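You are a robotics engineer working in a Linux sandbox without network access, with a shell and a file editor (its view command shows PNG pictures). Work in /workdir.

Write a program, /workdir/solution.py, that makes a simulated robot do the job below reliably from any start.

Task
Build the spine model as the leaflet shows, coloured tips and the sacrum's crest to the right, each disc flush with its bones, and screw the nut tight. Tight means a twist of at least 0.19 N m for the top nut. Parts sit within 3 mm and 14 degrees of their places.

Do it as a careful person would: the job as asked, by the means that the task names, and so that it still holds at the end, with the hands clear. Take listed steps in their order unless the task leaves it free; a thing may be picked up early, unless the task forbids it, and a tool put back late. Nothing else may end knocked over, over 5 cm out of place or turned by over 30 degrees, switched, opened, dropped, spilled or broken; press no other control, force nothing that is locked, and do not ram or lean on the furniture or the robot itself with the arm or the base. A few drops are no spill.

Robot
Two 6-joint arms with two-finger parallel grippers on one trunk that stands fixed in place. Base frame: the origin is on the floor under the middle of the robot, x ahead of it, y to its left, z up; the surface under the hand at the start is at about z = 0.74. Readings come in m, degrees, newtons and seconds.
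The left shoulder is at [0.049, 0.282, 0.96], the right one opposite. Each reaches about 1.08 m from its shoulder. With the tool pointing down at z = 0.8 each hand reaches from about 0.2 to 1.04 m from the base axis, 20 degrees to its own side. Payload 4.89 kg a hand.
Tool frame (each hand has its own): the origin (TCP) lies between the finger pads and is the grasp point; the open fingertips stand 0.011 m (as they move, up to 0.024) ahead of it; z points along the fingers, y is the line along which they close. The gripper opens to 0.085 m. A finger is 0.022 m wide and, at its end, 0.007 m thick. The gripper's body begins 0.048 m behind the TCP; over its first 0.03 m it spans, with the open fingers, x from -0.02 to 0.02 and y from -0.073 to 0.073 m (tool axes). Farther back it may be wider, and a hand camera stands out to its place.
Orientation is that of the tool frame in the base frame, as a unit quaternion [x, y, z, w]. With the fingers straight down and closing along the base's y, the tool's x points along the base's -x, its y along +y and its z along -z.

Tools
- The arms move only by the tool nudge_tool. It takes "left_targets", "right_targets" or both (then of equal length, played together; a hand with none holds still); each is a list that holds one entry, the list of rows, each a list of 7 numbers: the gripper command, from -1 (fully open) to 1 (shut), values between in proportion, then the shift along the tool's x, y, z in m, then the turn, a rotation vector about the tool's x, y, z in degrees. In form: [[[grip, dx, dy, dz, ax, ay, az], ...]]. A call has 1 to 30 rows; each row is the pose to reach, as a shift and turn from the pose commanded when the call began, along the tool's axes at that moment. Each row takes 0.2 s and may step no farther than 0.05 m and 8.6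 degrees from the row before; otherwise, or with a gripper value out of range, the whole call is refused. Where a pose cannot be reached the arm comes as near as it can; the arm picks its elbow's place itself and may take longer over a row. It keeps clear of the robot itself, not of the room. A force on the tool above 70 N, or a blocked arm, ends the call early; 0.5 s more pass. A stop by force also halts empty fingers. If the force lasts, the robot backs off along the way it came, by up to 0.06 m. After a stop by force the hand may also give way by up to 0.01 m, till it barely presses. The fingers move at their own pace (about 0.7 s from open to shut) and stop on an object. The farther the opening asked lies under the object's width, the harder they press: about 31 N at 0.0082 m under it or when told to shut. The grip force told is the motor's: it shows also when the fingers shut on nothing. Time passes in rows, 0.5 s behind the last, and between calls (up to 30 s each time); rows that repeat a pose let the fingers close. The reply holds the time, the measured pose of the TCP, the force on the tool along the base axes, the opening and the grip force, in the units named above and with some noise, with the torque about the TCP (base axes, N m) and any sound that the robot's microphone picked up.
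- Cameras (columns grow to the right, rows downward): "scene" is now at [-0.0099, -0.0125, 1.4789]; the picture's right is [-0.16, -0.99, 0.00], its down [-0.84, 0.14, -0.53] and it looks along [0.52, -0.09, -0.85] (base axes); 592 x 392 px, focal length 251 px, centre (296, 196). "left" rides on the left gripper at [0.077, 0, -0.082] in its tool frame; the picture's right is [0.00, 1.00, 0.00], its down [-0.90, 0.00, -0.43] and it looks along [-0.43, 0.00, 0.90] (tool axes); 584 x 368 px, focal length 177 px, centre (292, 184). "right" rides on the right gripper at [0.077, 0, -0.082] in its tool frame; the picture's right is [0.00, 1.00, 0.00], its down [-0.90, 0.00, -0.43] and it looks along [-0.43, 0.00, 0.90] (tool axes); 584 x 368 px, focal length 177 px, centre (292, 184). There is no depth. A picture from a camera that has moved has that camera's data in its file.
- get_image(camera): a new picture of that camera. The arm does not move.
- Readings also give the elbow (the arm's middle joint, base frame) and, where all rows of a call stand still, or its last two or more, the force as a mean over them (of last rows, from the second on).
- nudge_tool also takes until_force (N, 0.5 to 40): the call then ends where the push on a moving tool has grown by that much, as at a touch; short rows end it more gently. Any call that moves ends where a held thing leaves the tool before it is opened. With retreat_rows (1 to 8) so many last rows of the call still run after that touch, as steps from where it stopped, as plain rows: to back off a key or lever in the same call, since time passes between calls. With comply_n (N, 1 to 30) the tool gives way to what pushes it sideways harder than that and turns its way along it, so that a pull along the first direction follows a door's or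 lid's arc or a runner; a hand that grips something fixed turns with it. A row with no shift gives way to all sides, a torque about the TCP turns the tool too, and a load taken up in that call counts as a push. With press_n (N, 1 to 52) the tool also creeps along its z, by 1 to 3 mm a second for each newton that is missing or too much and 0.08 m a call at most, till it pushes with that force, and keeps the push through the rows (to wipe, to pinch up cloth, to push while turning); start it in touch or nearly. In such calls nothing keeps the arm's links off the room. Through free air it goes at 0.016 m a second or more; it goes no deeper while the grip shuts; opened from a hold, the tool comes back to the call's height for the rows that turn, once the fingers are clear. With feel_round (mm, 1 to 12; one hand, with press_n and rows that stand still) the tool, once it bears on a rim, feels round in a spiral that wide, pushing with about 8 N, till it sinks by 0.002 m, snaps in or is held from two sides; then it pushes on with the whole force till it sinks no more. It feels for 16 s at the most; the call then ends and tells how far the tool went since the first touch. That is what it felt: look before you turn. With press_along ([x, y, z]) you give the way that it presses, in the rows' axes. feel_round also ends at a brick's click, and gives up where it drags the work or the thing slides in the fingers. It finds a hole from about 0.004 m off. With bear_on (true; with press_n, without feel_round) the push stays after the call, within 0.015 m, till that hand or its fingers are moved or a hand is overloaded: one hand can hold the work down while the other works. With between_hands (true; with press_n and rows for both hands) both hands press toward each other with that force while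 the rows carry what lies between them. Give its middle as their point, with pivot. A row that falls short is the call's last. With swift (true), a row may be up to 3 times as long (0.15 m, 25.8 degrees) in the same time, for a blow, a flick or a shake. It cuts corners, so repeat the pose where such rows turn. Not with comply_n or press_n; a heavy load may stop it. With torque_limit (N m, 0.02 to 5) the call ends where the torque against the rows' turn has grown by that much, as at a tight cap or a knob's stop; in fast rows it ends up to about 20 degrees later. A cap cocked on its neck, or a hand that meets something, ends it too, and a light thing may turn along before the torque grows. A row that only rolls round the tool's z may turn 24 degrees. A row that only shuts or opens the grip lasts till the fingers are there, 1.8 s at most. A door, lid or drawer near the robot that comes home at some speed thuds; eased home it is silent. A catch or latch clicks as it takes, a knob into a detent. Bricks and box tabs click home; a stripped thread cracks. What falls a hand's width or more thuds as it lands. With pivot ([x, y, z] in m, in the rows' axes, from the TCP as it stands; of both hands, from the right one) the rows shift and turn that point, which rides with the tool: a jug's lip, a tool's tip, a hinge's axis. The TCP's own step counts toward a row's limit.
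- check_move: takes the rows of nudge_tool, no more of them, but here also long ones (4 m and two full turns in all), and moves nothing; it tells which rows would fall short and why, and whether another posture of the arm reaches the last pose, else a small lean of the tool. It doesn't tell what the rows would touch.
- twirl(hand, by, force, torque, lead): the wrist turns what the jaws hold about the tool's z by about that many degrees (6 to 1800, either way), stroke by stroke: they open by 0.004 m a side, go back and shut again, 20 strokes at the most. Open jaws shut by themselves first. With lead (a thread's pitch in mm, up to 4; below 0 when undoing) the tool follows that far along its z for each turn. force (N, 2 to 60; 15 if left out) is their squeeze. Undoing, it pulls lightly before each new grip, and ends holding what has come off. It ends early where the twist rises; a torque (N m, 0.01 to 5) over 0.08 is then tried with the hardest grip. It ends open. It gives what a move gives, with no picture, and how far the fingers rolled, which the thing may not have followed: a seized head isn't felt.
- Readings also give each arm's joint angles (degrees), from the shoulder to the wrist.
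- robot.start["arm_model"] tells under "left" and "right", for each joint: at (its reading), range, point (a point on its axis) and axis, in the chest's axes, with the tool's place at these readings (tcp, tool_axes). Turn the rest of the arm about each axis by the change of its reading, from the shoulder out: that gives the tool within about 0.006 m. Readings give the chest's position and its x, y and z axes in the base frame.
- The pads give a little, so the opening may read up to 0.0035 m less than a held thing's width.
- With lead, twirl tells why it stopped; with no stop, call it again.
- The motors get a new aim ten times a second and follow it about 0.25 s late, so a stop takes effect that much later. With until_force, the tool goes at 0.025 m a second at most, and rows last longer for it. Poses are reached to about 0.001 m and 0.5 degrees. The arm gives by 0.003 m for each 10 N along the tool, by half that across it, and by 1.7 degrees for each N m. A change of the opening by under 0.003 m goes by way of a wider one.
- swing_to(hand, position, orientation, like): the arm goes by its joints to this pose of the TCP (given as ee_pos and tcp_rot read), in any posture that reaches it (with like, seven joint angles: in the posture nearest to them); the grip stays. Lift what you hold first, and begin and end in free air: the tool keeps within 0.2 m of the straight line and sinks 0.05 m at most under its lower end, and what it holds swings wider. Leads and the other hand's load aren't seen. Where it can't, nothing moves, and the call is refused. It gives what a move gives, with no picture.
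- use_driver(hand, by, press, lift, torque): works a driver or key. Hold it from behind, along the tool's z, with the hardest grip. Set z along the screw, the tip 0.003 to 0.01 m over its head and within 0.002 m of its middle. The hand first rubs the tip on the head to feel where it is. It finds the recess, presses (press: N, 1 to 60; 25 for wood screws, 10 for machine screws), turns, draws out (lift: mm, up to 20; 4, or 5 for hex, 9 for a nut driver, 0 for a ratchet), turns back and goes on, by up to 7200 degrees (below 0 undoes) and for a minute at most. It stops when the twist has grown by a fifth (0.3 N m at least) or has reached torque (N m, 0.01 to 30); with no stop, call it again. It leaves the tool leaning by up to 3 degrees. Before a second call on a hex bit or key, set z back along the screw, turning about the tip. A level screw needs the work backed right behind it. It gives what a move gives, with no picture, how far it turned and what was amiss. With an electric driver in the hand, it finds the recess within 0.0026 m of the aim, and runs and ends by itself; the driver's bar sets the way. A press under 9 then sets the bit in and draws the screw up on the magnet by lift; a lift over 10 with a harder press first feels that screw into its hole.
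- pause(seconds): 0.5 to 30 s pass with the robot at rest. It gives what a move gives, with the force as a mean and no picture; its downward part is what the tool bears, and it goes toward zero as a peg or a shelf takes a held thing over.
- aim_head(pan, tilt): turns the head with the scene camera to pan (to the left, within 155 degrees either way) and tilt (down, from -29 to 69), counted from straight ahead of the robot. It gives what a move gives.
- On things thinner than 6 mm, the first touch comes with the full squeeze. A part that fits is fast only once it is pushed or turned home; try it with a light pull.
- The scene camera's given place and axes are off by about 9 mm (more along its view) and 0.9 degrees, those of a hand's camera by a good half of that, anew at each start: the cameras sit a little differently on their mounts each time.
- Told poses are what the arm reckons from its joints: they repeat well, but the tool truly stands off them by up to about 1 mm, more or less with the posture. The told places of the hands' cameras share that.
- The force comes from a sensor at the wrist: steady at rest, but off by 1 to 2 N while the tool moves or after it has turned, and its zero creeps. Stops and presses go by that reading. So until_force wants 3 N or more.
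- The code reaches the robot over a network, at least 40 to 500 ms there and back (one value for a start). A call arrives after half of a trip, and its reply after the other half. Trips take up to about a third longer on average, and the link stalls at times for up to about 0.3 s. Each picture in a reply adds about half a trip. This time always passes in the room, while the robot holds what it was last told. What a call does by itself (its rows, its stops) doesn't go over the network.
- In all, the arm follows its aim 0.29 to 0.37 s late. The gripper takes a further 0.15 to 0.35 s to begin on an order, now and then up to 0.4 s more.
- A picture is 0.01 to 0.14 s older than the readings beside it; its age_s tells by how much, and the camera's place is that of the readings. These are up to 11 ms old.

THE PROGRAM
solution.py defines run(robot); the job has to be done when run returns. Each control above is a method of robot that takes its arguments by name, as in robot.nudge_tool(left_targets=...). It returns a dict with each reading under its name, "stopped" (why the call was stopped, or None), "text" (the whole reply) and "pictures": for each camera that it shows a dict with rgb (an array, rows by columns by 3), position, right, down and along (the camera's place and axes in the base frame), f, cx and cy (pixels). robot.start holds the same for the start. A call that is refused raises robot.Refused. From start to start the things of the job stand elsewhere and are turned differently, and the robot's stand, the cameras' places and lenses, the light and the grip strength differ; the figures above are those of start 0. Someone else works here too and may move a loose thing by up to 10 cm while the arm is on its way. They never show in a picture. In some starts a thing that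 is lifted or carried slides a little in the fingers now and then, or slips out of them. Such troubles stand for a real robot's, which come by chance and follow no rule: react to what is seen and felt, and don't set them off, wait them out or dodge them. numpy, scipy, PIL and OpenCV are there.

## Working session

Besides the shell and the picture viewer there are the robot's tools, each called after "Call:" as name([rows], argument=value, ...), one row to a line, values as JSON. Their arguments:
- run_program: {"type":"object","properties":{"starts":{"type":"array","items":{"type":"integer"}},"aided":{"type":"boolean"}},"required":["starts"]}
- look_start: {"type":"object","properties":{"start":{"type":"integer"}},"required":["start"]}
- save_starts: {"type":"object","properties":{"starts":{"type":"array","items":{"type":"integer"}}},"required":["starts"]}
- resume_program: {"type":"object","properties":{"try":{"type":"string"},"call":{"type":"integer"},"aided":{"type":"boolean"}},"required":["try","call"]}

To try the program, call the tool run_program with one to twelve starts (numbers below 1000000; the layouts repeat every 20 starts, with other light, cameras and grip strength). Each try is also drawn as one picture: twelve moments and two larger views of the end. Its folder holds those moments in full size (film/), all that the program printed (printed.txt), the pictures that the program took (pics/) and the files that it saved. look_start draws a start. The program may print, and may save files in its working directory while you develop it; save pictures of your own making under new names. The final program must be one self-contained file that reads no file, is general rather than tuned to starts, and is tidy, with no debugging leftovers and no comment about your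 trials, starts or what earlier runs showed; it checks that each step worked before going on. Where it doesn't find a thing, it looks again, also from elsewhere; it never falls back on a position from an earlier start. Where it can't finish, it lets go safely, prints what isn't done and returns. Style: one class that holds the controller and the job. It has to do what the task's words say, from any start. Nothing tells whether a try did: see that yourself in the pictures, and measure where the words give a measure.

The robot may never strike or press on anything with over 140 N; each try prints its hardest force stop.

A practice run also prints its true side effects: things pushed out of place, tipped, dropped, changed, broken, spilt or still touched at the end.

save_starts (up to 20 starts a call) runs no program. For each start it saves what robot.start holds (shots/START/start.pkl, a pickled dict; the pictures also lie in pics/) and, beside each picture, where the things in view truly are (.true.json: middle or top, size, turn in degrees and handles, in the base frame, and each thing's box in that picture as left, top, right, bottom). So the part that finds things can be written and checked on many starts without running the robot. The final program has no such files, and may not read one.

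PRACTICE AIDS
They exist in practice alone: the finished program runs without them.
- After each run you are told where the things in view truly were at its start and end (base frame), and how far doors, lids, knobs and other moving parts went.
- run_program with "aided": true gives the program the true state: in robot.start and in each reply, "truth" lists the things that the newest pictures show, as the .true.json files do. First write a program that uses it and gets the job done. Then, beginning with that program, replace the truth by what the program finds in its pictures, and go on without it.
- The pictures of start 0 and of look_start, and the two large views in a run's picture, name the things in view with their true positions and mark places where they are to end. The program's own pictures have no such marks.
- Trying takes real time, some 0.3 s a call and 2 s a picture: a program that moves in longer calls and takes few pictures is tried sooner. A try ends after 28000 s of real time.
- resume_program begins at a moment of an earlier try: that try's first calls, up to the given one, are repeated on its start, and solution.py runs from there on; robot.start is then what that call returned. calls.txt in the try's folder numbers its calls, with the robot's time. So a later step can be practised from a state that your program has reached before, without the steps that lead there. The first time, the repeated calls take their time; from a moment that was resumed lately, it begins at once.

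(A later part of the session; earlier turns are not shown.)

View /workdir/runs/032_start416/film.png

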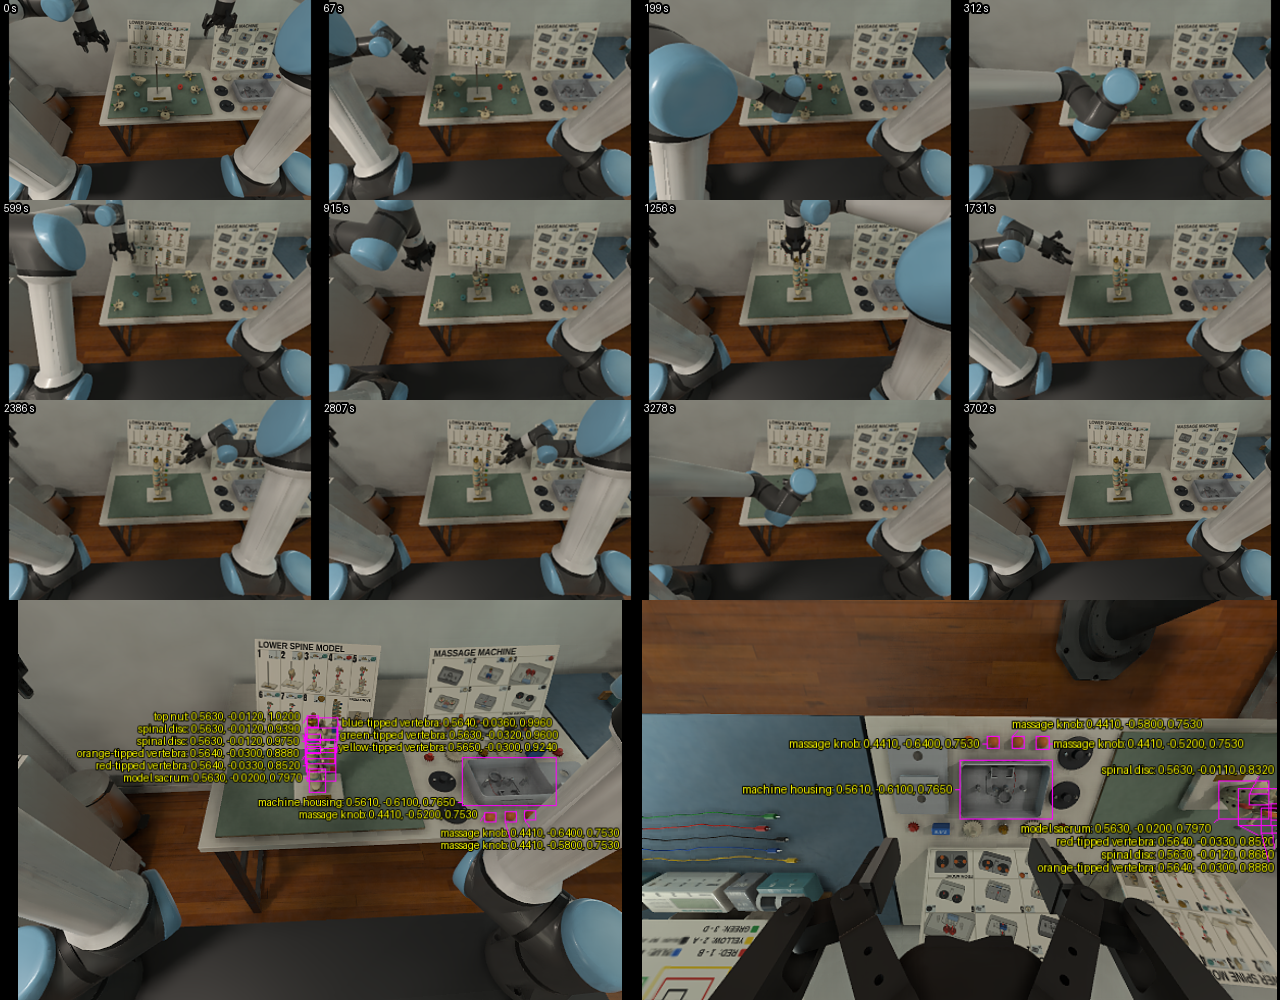

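```bash
cd /workdir && cat src/d_search.py
```

```text
def thing_at(shape, pose):
    return Record(shape=shape, pose=pose, doubted=False)


def read_at(view, image, points):
    """An image's values where points show in the view, and which of them the hand leaves in sight."""
    pixels, seen = project(view, points)
    shown = sample(view.sight, pixels) * (seen[..., 2] > 0.02)
    return sample(image, pixels) * shown, shown


def painted(views, colour, points):
    """How well points match a paint, on average over the views that show them."""
    total, count = 0.0, 0.3
    for view in views:
        if colour not in view.maps:
            view.maps[colour] = likeness(cv2.GaussianBlur(view.rgb, (0, 0), 0.7), colour)
        values, shown = read_at(view, view.maps[colour], points)
        total, count = total + values, count + shown
    return np.float32(total / count)


def paint_match(views, shape, poses):
    """How well the shape's colours show at each of many poses."""
    scores = [painted(views, colour, probes @ poses[:, :3, :3].swapaxes(1, 2) + poses[:, None, :3, 3])
              for colour, probes in shape.probes.items()]
    return np.prod([score.mean(1) for score in scores], axis=0) ** (1 / len(scores))


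def develop(view):
    view.rgb = np.float32(view.raw * (1.0 if view.mount.gain is None else view.mount.gain))
    view.maps = {}


def balance(views, board=None):
    """Sets one camera's white balance by the mat, or without a board by the table's brightest parts."""
    if board:
        axes = (np.arange(0.03 - half, half - 0.03, 0.01) for half in BOARD_HALF)
        points = apply(board.pose, grid(*axes, [0]))
    else:
        points = grid(np.arange(0.2, 1, 0.01), np.arange(-0.7, 0.7, 0.01), [TABLE_HEIGHT])
    colours = []
    for view in views:
        smooth = cv2.blur(np.float32(view.raw), (3, 3))
        channels = [read_at(view, channel, points[:, :, 0]) for channel in cv2.split(smooth)]
        colours.extend(np.stack([values[shown > 0.99] + 1 for values, shown in channels], 1))
    if not colours:
        return
    colours = np.array(colours)
    if not board:
        colours = colours[colours.min(1) >= np.percentile(colours.min(1), 88)]
    for view in views:
        view.mount.gain = (MAT_TINT if board else 1) / np.median(colours / colours[:, 1:2], axis=0)
        develop(view)


def overlap(part, other):
    """Whether the middle of one thing lies well inside the other."""
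    middle = apply(inverse(other.pose) @ part.pose, part.shape.skin.mean(0))
    return length(middle - other.shape.skin.mean(0)) < 0.02


def is_gone(views, thing):
    """Whether the views show the thing's place well, but not the thing."""
    score, count = support(views, thing)
    if count < (150 if thing.shape is STAND else 40) or score >= 0.3:
        return False
    copy = thing_at(thing.shape, thing.pose)
    fit(views, [(copy, (1, 1, 0.5, 0.05, 0.05, 1))], (3, 2))
    return support(views, copy)[0] < 0.3


def find_board(views):
    """The pose at which the green mat fills most of the board's oblong, and that share."""
    step, best = 0.005, (0.0, None)
    plan = grid(np.arange(0, 1.2, step), np.arange(-0.9, 0.9, step), [TABLE_HEIGHT + BOARD_THICKNESS])
    for yaw in range(-24, 25, 3):
        points = apply(turn("z", yaw), plan[:, :, 0])
        cover = cv2.blur(painted(views, "mat", points), np.int32(2 * BOARD_HALF[::-1] / step))
        cover = cv2.GaussianBlur(cover, (0, 0), 2)
        peak = np.unravel_index(cover.argmax(), cover.shape)
        if cover[peak] > best[0]:
            best = cover[peak], at(turn("z", yaw), points[peak])
    return best


def find_leaflet(views, board, aside):
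    """Points on a leaflet that leans behind the board: on the plane where the views' print agrees."""
    greys = [np.log(view.rgb.mean(2) + 5) for view in views]
    prints = [np.tanh(8 * (cv2.GaussianBlur(grey, (0, 0), 1.2) - cv2.GaussianBlur(grey, (0, 0), 3)))
              for grey in greys]

    def agreement(pose, half):
        patch = apply(pose, grid([0], np.arange(-half, half, 0.004), np.arange(0.01, 0.2, 0.004))[0])
        seen = [read_at(view, image, patch)[0] for view, image in zip(views, prints)]
        return (sum(seen) ** 2 - sum(image ** 2 for image in seen)).sum()

    planes = (board.pose @ shift(x, aside, -BOARD_THICKNESS) @ turn("z", yaw) @ turn("y", 25)
              for x, yaw in product(np.arange(0.16, 0.31, 0.004), range(-15, 16, 3)))
    plane = max(planes, key=lambda pose: agreement(pose, 0.11))
    planes = [plane @ shift(0, y, 0) for y in np.arange(-0.15, 0.15, 0.01)]
    plane = max(planes, key=lambda pose: agreement(pose, 0.2))
    return apply(plane, points_of([0], np.linspace(-0.24, 0.24, 33), np.arange(0, 0.3, 0.014)))


def spot(views, shape, board, rests, least=0.4):
    """Rough poses of the shape: one for each likely blob of its telling colour."""
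    step, chance = 0.003, np.random.default_rng(0)
    cue = shape.probes[shape.cue]
    middle, size = cue.mean(0), cue.std(0)[:2].mean() / step
    plan = apply(board.pose, grid(np.arange(-0.3, 0.33, step), np.arange(-0.55, 0.45, step), [0])[:, :, 0])
    for rest in rests:
        points = plan + UP * (apply(rest, middle)[2] - apply(rest, shape.vertices)[:, 2].min())
        cover = painted(views, shape.cue, points)
        blobs = cv2.GaussianBlur(cover, (0, 0), size) - cv2.GaussianBlur(cover, (0, 0), 2.5 * size)
        peaks = (blobs == cv2.dilate(blobs, np.ones((9, 9)))) & (blobs > 0.06)
        for place in points[peaks][np.argsort(-blobs[peaks])[:8]]:
            poses = np.array([at(turn("z", yaw) @ rest, place) for yaw in range(0, 360, 10)])
            for scale in (1, 1, 0.7, 0.5, 0.3, 0):
                scores = paint_match(views, shape, poses @ shift(-middle))
                best = poses[scores.argmax()]
                if scores.max() < 0.25:
                    break
                noise = chance.normal(size=(120, 6)) * scale * [4, 4, 2, 3, 3, 8]
                noise[0] = 0
                poses = np.array([at(spin(n[3:]) @ best, best[:3, 3] + n[:3] * MM) for n in noise])
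            if scores.max() > least:
                yield best @ shift(-middle)


FREE = (5, 5, 5, 10, 10, 10)
FLAT = (8, 8, 0.1, 0.05, 0.05, 10)
UNTILTED = (2, 2, 1, 0.02, 0.02, 2)


def floor_under(board, points):
    on_board = (abs(apply(inverse(board.pose), points)[:, :2]) < BOARD_HALF + MM).all(1)
    return board.pose[2, 3] - BOARD_THICKNESS * ~on_board


def measure(views, shape, rough, board):
    """Fits the shape from a rough pose, both lying flat and tilted, and keeps the likeliest fit."""
    middle = shape.probes[shape.cue].mean(0)
    fits = []

    def swung(pose, yaw):
        pivot = shift(apply(pose, middle))
        return pivot @ turn("z", yaw) @ inverse(pivot) @ pose

    def attempt(pose, spread, wide=shape is STAND):
        thing = thing_at(shape, pose)
        fit(views, [(thing, spread)], (10, 8, 8, 6, 5, 5, 3, 2, 1.5) if wide else (5, 4, 3, 3, 2, 1.5))
        points = apply(thing.pose, shape.vertices)
        floor = floor_under(board, points)
        sunk = max(floor.min() - points[:, 2].min() - MM, 0)
        doubt = 0 if spread is FLAT else 0.03 if np.ptp(floor) else 0.08
        thing.score = support(views, thing)[0] - doubt - 30 * sunk
        fits.append(thing)
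        fits.sort(key=lambda entry: -entry.score)

    flat = levelled(rough, floor_under(board, rough[None, :3, 3])[0])
    if tilt_of(rough) < 40:
        attempt(flat, FLAT)
        if shape in (SACRUM, STAND):
            attempt(swung(flat, 180), FLAT)
    if shape is STAND:
        return fits[0]
    for pose in [rough] + [thing.pose for thing in fits]:
        attempt(pose, FREE)
    for yaw in (0, 180, 60, -60, 120, -120):
        if tilt_of(rough) > 40 and 0.1 < fits[0].score < 0.55:
            attempt(swung(rough, yaw), FREE, wide=True)
    if shape is NUT and 40 < tilt_of(fits[0].pose) < 140:
        attempt(swung(fits[0].pose, 180), FREE, wide=True)
    reached = 0.18
    while reached + 0.02 < fits[0].score < 0.55:
        reached = fits[0].score
        attempt(fits[0].pose, FREE, wide=True)
    best = fits[0]
    if shape is NUT and 30 < tilt_of(best.pose) < 150:  # it is round: its x axis is taken to point up
        best.pose = best.pose @ turn("z", np.degrees(np.arctan2(best.pose[2, 1], best.pose[2, 0])))
    if shape in (TEAL_DISC, RED_DISC) and tilt_of(best.pose) > 90:  # its two faces are alike
        best.pose = best.pose @ shift(UP * shape.height) @ turn("x", 180)
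    return best
```

```bash
cd /workdir && awk '$2>1215 && $2<1345' runs/032_start416/calls.txt | tr '\n' ';'; echo; ls runs/032_start416/pics | sed -n '1,6p;330,380p' | tr '\n' ' '; cat runs/032_start416/pics/$(ls runs/032_start416/pics | grep json | sed -n 170p); grep -n -E "NUT|ROD_TOP|SQUARE_TOP|PLATE_TOP" src/b_shapes.py src/a_geometry.py; sed -n '/^def support/,$p' src/c_vision.py; cat dev/h.py
```

```text
753 1215.9 s pause;754 1216.1 s get_image;755 1216.5 s check_move;756 1218.1 s nudge_tool;757 1219.3 s pause;758 1219.5 s get_image;759 1221.2 s nudge_tool;760 1223.2 s nudge_tool;761 1225.5 s nudge_tool;762 1226.7 s nudge_tool;763 1228.1 s nudge_tool;764 1229.3 s pause;765 1229.5 s get_image;766 1230.0 s check_move;767 1232.8 s nudge_tool;768 1234.1 s pause;769 1234.3 s get_image;770 1236.1 s nudge_tool;771 1237.9 s nudge_tool;772 1240.6 s nudge_tool;773 1243.4 s nudge_tool;774 1245.9 s nudge_tool;775 1248.7 s nudge_tool;776 1251.2 s nudge_tool;777 1253.3 s nudge_tool;778 1256.4 s nudge_tool;779 1257.5 s nudge_tool;780 1259.6 s nudge_tool;781 1262.5 s nudge_tool;782 1263.6 s nudge_tool;783 1265.2 s nudge_tool;784 1267.6 s nudge_tool;785 1268.8 s nudge_tool;786 1270.8 s nudge_tool;787 1273.8 s nudge_tool;788 1274.9 s nudge_tool;789 1277.7 s nudge_tool;790 1280.5 s nudge_tool;791 1281.7 s nudge_tool;792 1283.7 s nudge_tool;793 1285.0 s nudge_tool;794 1285.2 s check_move;795 1287.0 s nudge_tool;796 1288.2 s pause;797 1288.4 s get_image;798 1288.8 s check_move;799 1290.8 s nudge_tool;800 1292.1 s pause;801 1292.3 s get_image;802 1292.7 s check_move;803 1296.1 s nudge_tool;804 1297.3 s pause;805 1297.5 s get_image;806 1297.9 s check_move;807 1301.5 s nudge_tool;808 1302.7 s pause;809 1302.9 s get_image;810 1303.3 s check_move;811 1306.7 s nudge_tool;812 1308.0 s pause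;813 1308.2 s get_image;814 1308.5 s check_move;815 1310.6 s nudge_tool;816 1311.8 s pause;817 1312.0 s get_image;818 1312.4 s check_move;819 1316.6 s nudge_tool;820 1316.9 s check_move;821 1320.3 s nudge_tool;822 1321.5 s pause;823 1321.7 s get_image;824 1322.1 s check_move;825 1324.1 s nudge_tool;826 1325.3 s pause;827 1325.5 s get_image;828 1325.9 s check_move;829 1329.3 s nudge_tool;830 1330.6 s pause;831 1330.8 s get_image;832 1331.2 s check_move;833 1334.8 s nudge_tool;834 1336.0 s pause;835 1336.2 s get_image;836 1336.6 s check_move;837 1340.0 s nudge_tool;838 1341.4 s pause;839 1341.6 s get_image;840 1341.9 s check_move;841 1344.0 s nudge_tool;
000_left.json 000_left.png 000_right.json 000_right.png 000_scene.json 000_scene.png 1592_left.png 1596_left.json 1596_left.png 1600_left.json 1600_left.png 1607_left.json 1607_left.png 1611_left.json 1611_left.png 1621_right.json 1621_right.png 1625_right.json 1625_right.png 1631_right.json 1631_right.png 1635_right.json 1635_right.png 1639_right.json 1639_right.png 163_left.json 163_left.png 1643_right.json 1643_right.png 1647_right.json 1647_right.png 1651_right.json 1651_right.png 1657_left.json 1657_left.png 1661_left.json 1661_left.png 1665_left.json 1665_left.png 1669_left.json 1669_left.png 1674_left.json 1674_left.png 1678_left.json 1678_left.png 167_left.json 167_left.png 1683_left.json 1683_left.png 1687_left.json 1687_left.png 1693_left.json 1693_left.png 1697_left.json 1697_left.png 1701_left.json 1701_left.png {"position": [0.3613, 0.0435, 0.986], "right": [0.2544, 0.9671, 0.0036], "down": [0.3995, -0.1085, 0.9103], "along": [0.8807, -0.2302, -0.4139], "f": 177.4, "cx": 292.0, "cy": 184.0, "age_s": 0.045}src/b_shapes.py:317:PLATE_TOP, SQUARE_TOP, ROD_TOP = 0.018, 0.252, 0.27
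src/b_shapes.py:321:SACRUM, TEAL_DISC, RED_DISC, NUT = sacrum(), disc("teal"), disc("red"), top_nut()
src/b_shapes.py:328:           NUT]
def support(views, thing, hole_weight=0.3):
    """How much of the thing's outline and hole lies on edges, and how many points of it are seen."""
    rim, hole = [], []
    for view in views:
        line = outline(view, thing)
        if line is not None:
            offsets, weights = find_edges(view, line, 3)
            votes = np.minimum(weights * 2, 1) * np.exp(-(offsets / 1.2) ** 2)
            rim.extend(votes[line.colours != "hole"])
            hole.extend(votes[line.colours == "hole"])
    weight = hole_weight * len(rim) / max(len(hole), 8)
    return (sum(rim) + weight * sum(hole)) / max(len(rim) + weight * len(hole), 1), len(rim)


import sys,pickle,numpy as np,cv2,time
sys.path.insert(0,'/workdir/dev')
from mont import mont
import spine as sp
from spine import *
np.set_printoptions(suppress=True,linewidth=170,precision=2)
STARTS=[1,3,4,5,8,9,10,11,13,14,17,18]
def toolpose(st,h):
    T=shift(st[h+'_ee_pos']); T[:3,:3]=Rotation.from_quat(st[h+'_tcp_rot']).as_matrix(); return T
def crop(view,things,size=300,box=None,gain=1):
    L=[outline(view,t) for t in things]; L=[l for l in L if l is not None]
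    if not L: return None
    U=np.concatenate([l.spots for l in L]); B=L[0].spots if box is None else box
    o=(B.min(0)+B.max(0))/2; k=(size-10)/(np.ptp(B,axis=0).max()+10)
    im=cv2.warpAffine(np.uint8(np.clip(view.rgb*gain,0,255)),np.c_[np.eye(2)*k,size/2-o*k],(size,size),flags=cv2.INTER_CUBIC)
    for u in U: cv2.circle(im,np.int32((u-o)*k+size/2+.5),1,(255,0,255),-1)
    return im
def full(view,things,k=2):
    im=cv2.resize(np.uint8(np.clip(view.rgb,0,255)),None,fx=k,fy=k,interpolation=cv2.INTER_CUBIC)
    for t in things:
        l=outline(view,t)
        if l is not None:
            for u in l.spots: cv2.circle(im,np.int32((u+.5)*k),0 if k<2 else 1,(255,0,255),-1)
    return im
def desc(T): return '%s y%.1f t%.1f'%(np.round(T[:3,3]*1000,1),yaw_of(T),tilt_of(T))
from board0 import board as board0
def hboxes(w):
    t,y=fingertip(w)/MM,w/2/MM
    side=np.array([[[-11,y,t-40],[11,y+8,t]],[[-14,y,t-60],[14,y+20,t-36]],[[-14,y,-100],[14,y+32,t-46]],[[-20,y-2,-100],[20,y+20,t-56]]])
    other=side[:,::-1]*[1,-1,1]; b=np.r_[side,other,[[[-20,-38,-102],[20,38,-48]]]]
    return np.stack([b.min(1),b.max(1)],1)*MM
def mkview(s,mounts,board):
    p=s['pic']; h=s['cam']; T=shift(p['position']); R=np.array([p['right'],p['down'],p['along']]).T; T[:3,:3]=Rotation.from_matrix(R).as_matrix()
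    tool=toolpose(s['state'],h)
    v=Record(rgb=np.float32(p['rgb']),told=T,mount=mounts[h],focal=p['f'],centre=np.array([p['cx'],p['cy']])-.5,tool=tool,hand=h,w=s['state'][h+'_grip_width'])
    v.screens=[(None,tool,(getattr(sp,'hand_boxes',None) or hboxes)(v.w))]
    P=apply(board.pose,grid(np.arange(-.15,.15,.01),np.arange(-.28,.28,.01),[0.]).reshape(-1,3))
    px,seen=project(v,P); ok=framed(v,px)&(seen[:,2]>.02)&unhidden(v,P)
    c=sample(cv2.blur(v.rgb,(3,3)),px[ok][None])[0]+1 if ok.sum()>20 else MAT_TINT[None]*100
    g=np.median(c/c[:,1:2],0); v.gain=MAT_TINT/g; v.level=np.median(c[:,1]); v.rgb=v.rgb*np.float32(v.gain*100/v.level)
    v.maps={}; G=points_of(np.arange(2,368,4),np.arange(2,584,4))[:,::-1]
    v.sight=cv2.resize(np.float32(unhidden(v,apply(eye(v),np.c_[(G-v.centre)/v.focal,np.ones(len(G))]))).reshape(92,146),(584,368))
    return v
def load(s):
    S=pickle.load(open(f'runs/008_start{s}/shots.pkl','rb')); T={(t['name'],tuple(t['centre'])):t for x in S for t in x['truth']}
    return S,list(T.values())
SHAPES={x.name:x for x in LEAFLET+[STAND]}
def views(r):
    S,bp=pickle.load(open(f'/workdir/runs/{r}/views.pkl','rb'))
    for v in S.values():
        for t in [v.load,v.stand,*v.stack,*v.loose]:
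            if t: t.shape=SHAPES[t.shape]
        v.screens=[(SHAPES.get(a,getattr(sp,'FINGERS',None)),T,B) for a,T,B in v.screens]; v.raw=cv2.imdecode(v.raw,1); v.sight=np.float32(cv2.imdecode(v.sight,0))/255; develop(v)
    return S,thing_at(BOARD,bp)
```

```bash
cd /workdir && sed -n '/^def nut/,/^def [a-z_]*(/p' src/b_shapes.py | head -60; grep -n "^def " src/b_shapes.py src/c_vision.py; cat src/z_debug.py; cat dev/mock.py | head -80; cat dev/ed.py
```

```text
src/b_shapes.py:15:def leaning(heading, lean):
src/b_shapes.py:20:def fingertip(width):
src/b_shapes.py:26:def hand_boxes(width):
src/b_shapes.py:40:def hand_corners(width):
src/b_shapes.py:47:def mirrored(hand, pose):
src/b_shapes.py:52:def joints_for(hand, tool, slack=0):
src/b_shapes.py:73:def posture(hand, joints):
src/b_shapes.py:92:def lifted(hand, pose, height):
src/b_shapes.py:102:def sweep(hand, start, goal, straight):
src/b_shapes.py:112:def parked_arm(hand):
src/b_shapes.py:119:def link_gap(links, points):
src/b_shapes.py:129:def ball(centre, radii, count=40):
src/b_shapes.py:136:def bar(start, end, radius):
src/b_shapes.py:140:def oval(z, a, b, x=0.0, front=2.0, back=None, count=40):
src/b_shapes.py:148:def oblong(z, a, b, x=0.0, y=0.0, cuts=1):
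src/b_shapes.py:154:def loft(rings):
src/b_shapes.py:158:def blade(profile, half):
src/b_shapes.py:162:def make_shape(name, layers, marks, **facts):
src/b_shapes.py:176:def make_part(name, pieces, height, hole, grips, yaws=(0,), rests=()):
src/b_shapes.py:196:def grip(centre, width, heading, lean, depth, off=0.0, cost=0.0, slope=0.0, rest=(0, 0)):
src/b_shapes.py:206:def makeshifts(part):
src/b_shapes.py:232:def righting(width, *steps):
src/b_shapes.py:242:def vertebra(colour, a, b, x, span):
src/b_shapes.py:261:def disc(colour):
src/b_shapes.py:272:def sacrum():
src/b_shapes.py:291:def top_nut():
src/b_shapes.py:301:def rod_stand():
src/c_vision.py:11:def likeness(rgb, colour):
src/c_vision.py:21:def eye(view):
src/c_vision.py:25:def project(view, points):
src/c_vision.py:31:def sample(image, pixels, kind=cv2.INTER_LINEAR):
src/c_vision.py:35:def framed(view, pixels, margin=4):
src/c_vision.py:40:def unhidden(view, points, thing=None):
src/c_vision.py:54:def outline(view, thing, coarse=False):
src/c_vision.py:110:def find_edges(view, line, reach):
src/c_vision.py:136:def fit(views, freedoms, reaches=(4, 3, 2, 1.5, 1.5)):
src/c_vision.py:170:def support(views, thing, hole_weight=0.3):


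import pickle, time, traceback
class Recorder:
    def __init__(s, robot):
        s.r = robot; s.Refused = robot.Refused; s.start = robot.start; s.f = open('rec.pkl', 'wb'); s.put('start', {}, robot.start)
    def put(s, name, kw, out):
        out = dict(out)
        out['pictures'] = {c: {**p, 'rgb': cv2.imencode('.png', p['rgb'])[1]} for c, p in out.get('pictures', {}).items()}
        who = [f.name for f in traceback.extract_stack() if f.filename == __file__]
        pickle.dump((name, kw, out, who), s.f); s.f.flush()
    def __getattr__(s, name):
        def call(**kw):
            try: out = getattr(s.r, name)(**kw)
            except s.r.Refused as e:
                s.put(name, kw, {'refused': str(e)}); raise
            s.put(name, kw, out); return out
        return call
def run(robot):
    try: SpineBuilder(Recorder(robot)).run()
    except Exception: print(traceback.format_exc()[-900:])
from h import *
import colorsys,traceback
LAY=pickle.load(open('/workdir/dev/lay.pkl','rb')); SH={x.name:x for x in LEAFLET+[STAND]}
COL={k:tuple(255*c for c in colorsys.hsv_to_rgb(h/360,s,v)) for k,(h,s,v) in dict(mat=(150,.145,.4),teal=(188,.42,.55),bone=(44,.19,.65),brass=(44,.75,.55),red=(3,.65,.6),orange=(27,.7,.6),yellow=(51,.7,.7),green=(131,.5,.6),blue=(220,.65,.55),white=(0,0,.7),any=(0,0,.25),hole=(0,0,.05)).items()}
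class Mock:
    class Refused(Exception): pass
    def __init__(s,lay,seed=0,jig=0):
        s.rng=np.random.default_rng(seed); out,s.leaf=LAY[lay]; s.th=[thing_at(SH[n],T.copy()) for n,T in out]
        s.stand=[t for t in s.th if t.shape is STAND][0]; s.board=shift(s.stand.pose[:3,3]+[.02,-.012,0])
        need=list(LEAFLET)
        for t in s.th:
            if t.shape in need: need.remove(t.shape)
        for sh in need: t=thing_at(sh,np.eye(4)); s.scatter(t); s.th.append(t)
        if jig:
            for t in s.th:
                if t is not s.stand: s.scatter(t)
        s.T={h:at(DOWN,[.55,.3*k,1.05]) for h,k in SIDES.items()}; s.w=dict.fromkeys(SIDES,.085); s.t=0; s.held=None; s.top=PLATE_TOP; s.log=[]; s.npic=s.ncall=0
        s.dots=np.c_[np.zeros(900),s.rng.uniform(-.2,.2,900),s.rng.uniform(0,.29,900)]; s.start=s.state(); s.hook=None
    def scatter(s,t,rest=np.eye(4)):
        P=cKDTree(np.concatenate([apply(o.pose,o.shape.skin) for o in s.th if o is not t])[:,:2])
        while 1:
            t.pose=s.board@shift(s.rng.uniform(-.16,.16),s.rng.uniform(-.29,.29),-apply(rest,t.shape.vertices)[:,2].min())@turn('z',s.rng.uniform(0,360))@rest
            if P.query(apply(t.pose,t.shape.skin)[:,:2])[0].min()>.008: return
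    def state(s,stop=None):
        s.ncall+=1; s.t+=.3; d=dict(stopped=stop,text='',t=s.t,heard=None)
        for h in SIDES: d.update({h+'_ee_pos':s.T[h][:3,3],h+'_tcp_rot':Rotation.from_matrix(s.T[h][:3,:3]).as_quat(),h+'_grip_width':s.w[h],h+'_joint angles':np.insert(joints_for(h,s.T[h],5),2,0),h+'_ft_force':[0,0,0],h+'_moment':[0,0,0]})
        return d
    def pause(s,seconds): s.t+=seconds; return s.state()
    def check_move(s,**k): s.t+=.3; return dict(text='ok')
    def aim_head(s,**k): return s.state()
    def twirl(s,hand,**k):
        s.grip(hand,.034); s.t+=100; d=s.state('the twist at the wrist rose to the torque asked for'); d['fingers rolled']=0; return d
    def grip(s,h,w):
        if s.held and s.held[0]==h:
            if w>s.w[h]:
                t=s.held[1]; s.held=None; r=inverse(s.stand.pose)@t.pose; s.w[h]=w
                if length(r[:2,3])<.004:
                    s.log.append('%s%s:%.0f/%.0f'%(h[0].upper(),t.shape.name[:3],tilt_of(s.T[h]@DOWN),(r[2,3]-s.top)*1000)); t.pose=s.stand.pose@shift(0,0,s.top)@turn('z',90*round(yaw_of(r)/90)); s.top+=t.shape.height
                else: s.log.append('(put)')
            return
        if w<s.w[h]:
            for t in s.th:
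                q=apply(inverse(s.T[h])@t.pose,np.r_[t.shape.skin,t.shape.vertices]); q=q[(abs(q[:,0])<.011)&(q[:,2]<.021)&(q[:,2]>-.015)&(abs(q[:,1])<s.w[h]/2)]
                if len(q) and np.ptp(q[:,1])>w: s.w[h]=np.ptp(q[:,1]); s.held=[h,t,inverse(s.T[h])@t.pose]; return
        s.w[h]=w
    def nudge_tool(s,until_force=None,**k):
        (key,[rows]),=[(a,b) for a,b in k.items() if 'targets' in a]; h=key.split('_')[0]; T0=s.T[h]; prev=np.zeros(6); assert len(rows)<=30
        for r in np.array(rows):
            if length(r[1:4]-prev[:3])>.05 or length(turn_of(inverse(spin(prev[3:]))@spin(r[4:])))>(24 if abs(r[4:6]).max()<1e-6 else 8.6) or abs(r[0])>1: raise AssertionError(('row',r,prev))
            prev=r[1:]; s.T[h]=T0@at(spin(r[4:]),r[1:4]); s.t+=.2; assert joints_for(h,s.T[h],5) is not None
            if s.held and s.held[0]==h: s.held[1].pose=s.T[h]@s.held[2]
            s.grip(h,(1-r[0])*.0425)
            if until_force and s.held and s.held[0]==h:
                q=(inverse(s.stand.pose)@s.held[1].pose)[:3,3]
                if .002<length(q[:2])<.02 and .26<q[2]<.27: return s.state('touch')
            if s.hook and s.hook(s,h): return s.state('left the tool')
        s.t+=.5; return s.state()
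    def get_image(s,camera):
        s.npic+=1; s.t+=.5
        if camera=='scene': T=shift(0,0,1.48); T[:3,:3]=np.array([[0,-1,0],[-.83,0,-.558],[.558,0,-.83]]).T; f=251
        else: C=shift(LENS); C[:3,:3]=np.array([[0,1,0],[-.9029,0,-.43],[-.43,0,.9029]]).T; T=s.T[camera]@C; f=177
        K=2; im=np.full((368*K,584*K,3),170,np.uint8); Ti=inverse(T)
        def pr(P): Q=apply(Ti,P); Q=Q[Q[:,2]>.01]; return np.int32(((Q[:,:2]/Q[:,2:]*f+[292,184])*K-.5)*16)
        def poly(P,c):
            u=pr(P)
            if len(u)>2: cv2.fillConvexPoly(im,cv2.convexHull(u),c,shift=4)
        poly(apply(s.board,BOARD.vertices),COL['mat'])
        for u in pr(apply(s.leaf,s.dots)): cv2.circle(im,u,50,(60,60,60),-1,shift=4)
        D=[]
        for t in s.th:
            P=apply(t.pose,t.shape.vertices); d0=length(P.mean(0)-T[:3,3])
            for p in sum(t.shape.layers,[]): D.append((9 if p.colour=='white' else length(P[p.index]-T[:3,3]).max() if t is s.stand else d0+.001*length(P[p.index].mean(0)-T[:3,3]),P[p.index],COL[p.colour]))
            for p in t.shape.marks:
                a,b,c=P[p.index[:3]]
                if np.cross(b-a,c-a)@(T[:3,3]-a)>0: D.append((8 if t is s.stand else d0,P[p.index],COL[p.colour]))
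        for _,P,c in sorted(D,key=lambda d:-d[0]): poly(P,c)
        im=cv2.GaussianBlur(cv2.resize(im,(584,368),interpolation=cv2.INTER_AREA),(0,0),.5)
        return dict(pictures={camera:dict(rgb=im,position=T[:3,3],right=T[:3,0],down=T[:3,1],along=T[:3,2],f=f,cx=292,cy=184)})
if __name__=='__main__':
    for lay in map(int,sys.argv[1:]):
def sub(f,*pairs):
    f='/workdir/src/'+[x for x in __import__('os').listdir('/workdir/src') if x.startswith(f+'_')][0]
    s=open(f).read()
    for a,b in zip(pairs[::2],pairs[1::2]):
        if isinstance(a,tuple):
            assert s.count(a[0])==1,(a,s.count(a[0])); i=s.index(a[0]); j=s.index(a[1],i+1); s=s[:i]+b+s[j:]
        else:
            assert s.count(a)==1,(f,a,s.count(a)); s=s.replace(a,b)
    open(f,'w').write(s)
```

```bash
cd /workdir && sed -n '160,205p;288,330p' src/b_shapes.py; sed -n '38,168p' src/c_vision.py; cat dev/mont.py; ls runs/*/views.pkl | tr '\n' ' '; tail -15 dev/mock.py
```

```text
def make_shape(name, layers, marks, **facts):
    """Each layer holds (colour, convex piece) that share an outline; marks are (colour, loop)."""
    vertices = []

    def enter(colour, points):
        first = sum(map(len, vertices))
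        vertices.append(points * MM)
        return Record(colour=colour, index=np.arange(first, first + len(points)))

    layers = [[enter(*piece) for piece in layer] for layer in layers]
    marks = [enter(*mark) for mark in marks]
    return Record(name=name, layers=layers, marks=marks, vertices=np.concatenate(vertices), **facts)


def make_part(name, pieces, height, hole, grips, yaws=(0,), rests=()):
    """Adds the skin's points, and probes by colour; the last piece is the one to look out for.

    Yaws are the right turns on the rod, rests the ways it may lie other than upright."""
    low, high = box_round(np.concatenate([piece for _, piece in pieces]))
    lattice = points_of(*(np.arange(a + 0.1, b, 1.5) for a, b in zip(low, high)))
    faces = [ConvexHull(piece).equations for _, piece in pieces]
    depths = np.array([-(lattice @ face[:, :3].T + face[:, 3]).max(1) for face in faces])
    depth, paint = depths.max(0), np.array([colour for colour, _ in pieces])[depths.argmax(0)]
    fine_skin = lattice[(depth > -0.3) & (depth < 1.2)] * MM
    skin = fine_skin[np.unique(fine_skin // 0.004, axis=0, return_index=True)[1]]
    chance = np.random.default_rng(0)
    probes = {colour: chance.permutation(lattice[(paint == colour) & (abs(depth - 2) < 1)])[:60] * MM
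              for colour, _ in pieces}
    marks = [("hole", hole + [0, 0, height]), ("hole", hole[::-1])]
    return make_shape(name, [pieces], marks, height=height * MM, skin=skin, fine_skin=fine_skin,
                      probes=probes, cue=pieces[-1][0], boxes=np.array([[low, high]]) * MM, grips=grips,
                      yaws=yaws, rests=[lying(*rest) for rest in rests])


def grip(centre, width, heading, lean, depth, off=0.0, cost=0.0, slope=0.0, rest=(0, 0)):
    """A way to hold a part: its centre lies `depth` behind the fingertips and `off` the pads' middle.

    The rest is how the part is put down from this grip: upright, or a step nearer to that."""
    tool = shift(np.array(centre) * MM) @ turn("y", -slope) @ leaning(heading, lean)
    tool = tool @ shift(off * MM, 0, depth * MM - fingertip(width * MM))
    return Record(tool=tool, width=width * MM, centre=np.array(centre) * MM, lean=lean, cost=cost,
                  rests=[lying(*rest)], kind=(width, heading, lean), exact=True)


                     rests=[(82, 0), (180, 0), (149, 180), (75, 148), (75, -148)])


def top_nut():
    collar = np.r_[oval(0, 8, 8), oval(4, 8, 8)]
    wheel = np.concatenate([oval(z, r, r) for z, r in [(4, 12), (5, 12.7), (14, 12.7), (15, 12)]])
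    grips = [grip([0, 0, 10], 25.6, heading, lean, 4 - abs(lean) / 15)
             for heading, lean in product(range(0, 360, 45), (0, 25, -25))]
    grips += righting(25.6, (0, 10, 45, 0.5, 0, 0), (0, 10, 135, 0.5, -5, 90), (0, 10, 180, 3.5, 0, 180))
    return make_part("top nut", [("brass", collar), ("brass", wheel)], 15, oval(0, 3.2, 3.2), grips,
                     yaws=range(0, 360, 90), rests=[(90, 0), (180, 0)])


def rod_stand():
    """Its origin lies under the rod, with the x axis to the right as seen from the label."""
    plate = np.concatenate([oblong(z, 74.8 - inset, 55 - inset, 12)
                            for z, inset in [(0, 2), (2.3, 0), (15.7, 0), (18, 2)]])
    rod = loft([oblong(z, 3.95, 3.95) for z in np.linspace(18, 252, 6)])
    rod.append(np.concatenate([oval(z, r, r) for z, r in [(252, 2.8), (269, 2.8), (270, 1.8)]]))
    skin = [oblong(z, 4, 4) for z in np.linspace(18, 270, 64)] + [oblong(17, 75, 55, 12, cuts=30)]
    skin.append(points_of(np.arange(-53, 80, 10), np.arange(-45, 50, 10), [18]))
    probes = {"white": oblong(18, 68, 45, 12, cuts=12) * MM, "mat": oblong(0, 90, 70, 12, cuts=12) * MM}
    return make_shape("stand", [[("white", plate)], [("any", piece) for piece in rod]],
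                      [("any", oblong(18.3, 37.6, 8.9, 12, -40))], skin=np.concatenate(skin) * MM,
                      probes=probes, cue="white", rests=(),
                      boxes=np.array([box_round(plate), box_round(np.concatenate(rod))]) * MM)


TABLE_HEIGHT, BOARD_THICKNESS, BOARD_HALF = 0.74, 0.009, np.array([0.17, 0.3])
PLATE_TOP, SQUARE_TOP, ROD_TOP = 0.018, 0.252, 0.27
BOARD = make_shape("board", [], [("mat", oblong(-1.6, *BOARD_HALF / MM, cuts=20))])
BOARD_PEG = np.concatenate([oblong(z, 4, 4, 100, 140) for z in (4, 8, 12)]) * MM
STAND = rod_stand()
SACRUM, TEAL_DISC, RED_DISC, NUT = sacrum(), disc("teal"), disc("red"), top_nut()
LEAFLET = [SACRUM,
           TEAL_DISC, vertebra("red", 16.85, 25.1, -1.7, 42.4),
           RED_DISC, vertebra("orange", 16.4, 23.95, -4.7, 39.6),
           TEAL_DISC, vertebra("yellow", 16.0, 22.85, -5.6, 43.8),
           TEAL_DISC, vertebra("green", 15.3, 21.9, -3.7, 37.9),
           TEAL_DISC, vertebra("blue", 14.8, 20.4, 0.3, 33.6),
           NUT]




def unhidden(view, points, thing=None):
    """Which points no box of the view's screens hides: the hand's, and other things' than this one."""
    free = np.ones(len(points), bool)
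    for shape, pose, boxes in view.screens:
        if thing and shape is thing.shape and length((thing.pose - pose)[:3, 3]) < 0.03:
            continue
        origin = apply(inverse(pose), eye(view)[:3, 3])
        rays = apply(inverse(pose), points) - origin + 1e-9
        steps = (boxes - origin)[:, :, None] / rays
        enter, leave = steps.min(1).max(-1), steps.max(1).min(-1)
        free &= ~((enter.clip(0) < leave) & ((leave if shape else enter) < 1)).any(0)
    return free


def outline(view, thing, coarse=False):
    """Points of the thing's visible outline and marks, with their normals in the picture.

    A coarse outline keeps to the first layer."""
    shape, spacing = thing.shape, 6.0 if thing.shape is BOARD else 2.0
    points = apply(thing.pose, shape.vertices)
    pixels, seen = project(view, points)
    ahead = seen[:, 2] > 0.02
    if not (ahead & framed(view, pixels)).any():
        return None
    found = []
    for layer in shape.layers[:1 if coarse else None] + [shape.marks]:
        loops = []
        for piece in layer:
            index = piece.index
            if layer is shape.marks:
                a, b, c = seen[index[np.arange(3) * len(index) // 3]]
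                normal = np.cross(b - a, c - a)
                if -normal @ a > (0.4 if piece.colour == "hole" else 0) * length(normal) * length(a):
                    loops.append((piece.colour, index[::-1]))
            elif ahead[index].all():
                hull = cv2.convexHull(np.float32(pixels[index]), returnPoints=False)
                loops.append((piece.colour, index[hull[:, 0]]))
        if not loops:
            continue
        first = np.concatenate([loop for _, loop in loops])
        second = np.concatenate([np.roll(loop, -1) for _, loop in loops])
        colours = np.concatenate([[colour] * len(loop) for colour, loop in loops])
        sides = pixels[second] - pixels[first]
        sizes = length(sides) * (ahead[first] & ahead[second])
        ends = np.cumsum(sizes)
        marks = np.arange(spacing / 2, ends[-1], spacing)
        side = np.searchsorted(ends, marks)
        share = 1 - ((ends[side] - marks) / sizes[side])[:, None]
        first, second = first[side], second[side]
        spots = pixels[first] + sides[side] * share
        normals = sides[side, ::-1] / sizes[side, None] * [1, -1]
        share = share * seen[first, 2:] / (share * seen[first, 2:] + (1 - share) * seen[second, 2:])
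        places = points[first] * (1 - share) + points[second] * share
        keep = framed(view, spots)
        if layer is not shape.marks and keep.any():
            corner = spots[keep].min(0) - 4
            mask = np.zeros(np.int32((spots[keep].max(0) + 4 - corner) * 3)[::-1], np.uint8)
            for _, loop in loops:
                cv2.fillConvexPoly(mask, np.int32((pixels[loop] - corner) * 48), 1, shift=4)
            for step in (0.5, 2.5):
                column, row = np.int32((spots + normals * step - corner)[keep] * 3 + 0.5).T
                keep[keep] = mask[row, column] == 0
        keep[keep] = unhidden(view, places[keep], thing)
        found.append((places[keep], spots[keep], normals[keep], colours[side][keep]))
    if sum(len(places) for places, *_ in found) < 8:
        return None
    places, spots, normals, colours = map(np.concatenate, zip(*found))
    return Record(places=places, spots=spots, normals=normals, colours=colours)


def find_edges(view, line, reach):
    """The offset in pixels from each outline point to the best edge near it, and its weight."""
    steps = np.arange(-reach - 2, reach + 2.01, 0.25)
    across = line.spots[:, None] + line.normals[:, None] * steps[:, None]
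    along = line.normals[:, None, ::-1] * [1, -1]
    profile = sum(sample(view.rgb, across + along * k, cv2.INTER_CUBIC) for k in (-0.7, 0, 0.7)) / 3
    bright = profile.max(2)
    contrast = length(profile[:, 10:-4] - profile[:, 4:-10]) / (bright[:, 7:-7] + 30)
    suits = np.ones_like(contrast)
    for colour in set(line.colours) - {"any"}:
        rows = line.colours == colour
        if colour == "hole":
            suits[rows] = abs(3 - 3 * bright[rows, :-14] / (bright[rows, 14:].clip(0) + 1)).clip(0, 1)
        else:
            like = likeness(profile[rows], colour)
            suits[rows] = (0.3 + 0.7 * like[:, :-14]) * (1 - 0.6 * like[:, 14:])
    peaks = (contrast[:, 1:-1] >= contrast[:, 2:]) & (contrast[:, 1:-1] >= contrast[:, :-2])
    merit = (contrast ** 2 / (contrast ** 2 + 0.12 ** 2) * suits)[:, 1:-1] * peaks
    steps = steps[8:-8]
    best = (merit * np.sqrt(contrast[:, 1:-1]) * np.exp(-0.5 * (steps / reach) ** 2)).argmax(1)
    rows = np.arange(len(best))
    before, peak, after = (contrast[rows, best + k] for k in range(3))
    fine = np.clip((before - after) / np.minimum(before - 2 * peak + after, -1e-9), -1, 1)
    return steps[best] + fine / 8, merit[rows, best]


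def fit(views, freedoms, reaches=(4, 3, 2, 1.5, 1.5)):
    """Moves things and camera mounts till the outlines meet the edges in the pictures.

    Each freedom is (thing or mount, how far it may be off in mm and degrees): along and about the
    base's axes for a thing, the camera's for a mount."""
    stiffness = 1 / np.concatenate([np.array(spread, float) for _, spread in freedoms]) ** 2
    moved = np.zeros(len(stiffness))
    slots = {id(item): np.arange(6 * k, 6 * k + 6) for k, (item, _) in enumerate(freedoms)}
    things = [item for item, _ in freedoms if hasattr(item, "shape")]
    for reach in reaches:
        matrix, pull = np.diag(stiffness), -stiffness * moved
        for view, thing in product(views, things):
            line = outline(view, thing, coarse=reach > 4)
            if line is None:
                continue
            offsets, weights = find_edges(view, line, reach)
            weights = weights / (1 + (4 * offsets / reach) ** 2) / 0.7 ** 2
            seen = project(view, line.places)[1]
            slope = np.c_[line.normals, -(line.normals * seen[:, :2]).sum(1) / seen[:, 2]]
            slope *= view.focal / seen[:, 2:]
            blocks = [(thing, slope @ eye(view)[:3, :3].T, line.places - thing.pose[:3, 3])]
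            if id(view.mount) in slots:
                blocks.append((view.mount, -slope, seen))
            rates = np.hstack([np.c_[g * MM, np.radians(np.cross(arm, g))] for _, g, arm in blocks])
            slot = np.concatenate([slots[id(item)] for item, _, _ in blocks])
            matrix[np.ix_(slot, slot)] += rates.T * weights @ rates
            pull[slot] += rates.T @ (weights * offsets)
        change = np.linalg.solve(matrix, pull)
        moved += change
        for item, _ in freedoms:
            step = change[slots[id(item)]]
            item.pose = at(spin(step[3:]) @ item.pose, item.pose[:3, 3] + step[:3] * MM)

import sys,pickle,numpy as np,cv2
def mont(ims,out,cols=2,scale=1.5):
    ims=[cv2.resize(i,None,fx=scale,fy=scale,interpolation=cv2.INTER_CUBIC) if scale!=1 else i for i in ims]
    h=max(i.shape[0] for i in ims); w=max(i.shape[1] for i in ims)
    rows=-(-len(ims)//cols); W=np.zeros((rows*h,cols*w,3),np.uint8)
    for k,i in enumerate(ims): W[k//cols*h:k//cols*h+i.shape[0],k%cols*w:k%cols*w+i.shape[1]]=i
    cv2.imwrite(out,W[...,::-1])
runs/013_start0/views.pkl runs/013_start14/views.pkl runs/013_start3/views.pkl runs/013_start9/views.pkl runs/014_start12/views.pkl runs/014_start15/views.pkl runs/014_start16/views.pkl runs/014_start2/views.pkl runs/014_start6/views.pkl runs/014_start7/views.pkl runs/018_start16/views.pkl runs/018_start6/views.pkl runs/018_start7/views.pkl runs/019_start1/views.pkl runs/019_start10/views.pkl runs/019_start11/views.pkl runs/019_start13/views.pkl runs/019_start17/views.pkl runs/019_start19/views.pkl runs/019_start5/views.pkl runs/019_start8/views.pkl runs/020_start101/views.pkl runs/020_start102/views.pkl runs/020_start103/views.pkl runs/020_start105/views.pkl runs/020_start109/views.pkl runs/020_start13/views.pkl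         for t in s.th:
            P=apply(t.pose,t.shape.vertices); d0=length(P.mean(0)-T[:3,3])
            for p in sum(t.shape.layers,[]): D.append((9 if p.colour=='white' else length(P[p.index]-T[:3,3]).max() if t is s.stand else d0+.001*length(P[p.index].mean(0)-T[:3,3]),P[p.index],COL[p.colour]))
            for p in t.shape.marks:
                a,b,c=P[p.index[:3]]
                if np.cross(b-a,c-a)@(T[:3,3]-a)>0: D.append((8 if t is s.stand else d0,P[p.index],COL[p.colour]))
        for _,P,c in sorted(D,key=lambda d:-d[0]): poly(P,c)
        im=cv2.GaussianBlur(cv2.resize(im,(584,368),interpolation=cv2.INTER_AREA),(0,0),.5)
        return dict(pictures={camera:dict(rgb=im,position=T[:3,3],right=T[:3,0],down=T[:3,1],along=T[:3,2],f=f,cx=292,cy=184)})
if __name__=='__main__':
    for lay in map(int,sys.argv[1:]):
        m=Mock(lay%20,lay,lay>=20); t0=time.time(); print('---',lay)
        try: sp.run(m)
        except Exception: print([(f.name,f.lineno) for f in traceback.extract_tb(sys.exc_info()[2])][-6:],repr(sys.exc_info()[1]))
        print(*m.log,'| sim %.0f cpu %.0f pics %d calls %d'%(m.t,time.time()-t0,m.npic,m.ncall),flush=True)
```

```bash
cd /workdir && python - <<'E'
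import cv2,glob,numpy as np
ims=[]
for n in (765,769,797,801,805,809,813,817,823):
    f=glob.glob(f'runs/032_start416/pics/{n}_*.png')[0]; im=cv2.imread(f); cv2.putText(im,f.split('/')[-1],(5,20),0,.6,(0,255,255),2); ims.append(im)
cv2.imwrite('pics/n416.png',np.vstack([np.hstack(ims[i:i+3]) for i in (0,3,6)]))
E
```

```text
Traceback (most recent call last):
  File "<stdin>", line 4, in <module>
IndexError: list index out of range
```

View /workdir/pics/n416.png

```text
The path /workdir/pics/n416.png does not exist. Please provide a valid path.
```

```bash
cd /workdir && ls runs/032_start416/pics | grep png | sort -n | awk -F_ '$1>745 && $1<860' | tr '\n' ' '; python - <<'E'
import cv2,glob,numpy as np
F=sorted(glob.glob('runs/032_start416/pics/*.png'),key=lambda f:int(f.split('/')[-1].split('_')[0]))
F=[f for f in F if int(f.split('/')[-1].split('_')[0])>=762][:9]
ims=[]
for f in F:
    im=cv2.imread(f); cv2.putText(im,f.split('/')[-1],(5,20),0,.6,(0,255,255),2); ims.append(im)
cv2.imwrite('pics/n416.png',np.vstack([np.hstack(ims[i:i+3]) for i in (0,3,6)]))
E
grep -c get_image runs/032_start416/calls.txt; grep get_image runs/032_start416/calls.txt | head -5;  ls runs/032_start416/pics | grep png | sort -n | head -8
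```

```text
754_left.png 760_right.png 764_right.png 768_right.png 772_right.png 779_right.png 783_right.png 797_right.png 802_right.png 806_right.png 810_right.png 814_right.png 821_right.png 825_right.png 854_right.png 858_right.png 448
7 8.9 s get_image
12 15.7 s get_image
16 19.6 s get_image
20 24.8 s get_image
24 30.2 s get_image
000_left.png
000_right.png
000_scene.png
008_scene.png
014_right.png
019_right.png
024_right.png
029_right.png
```

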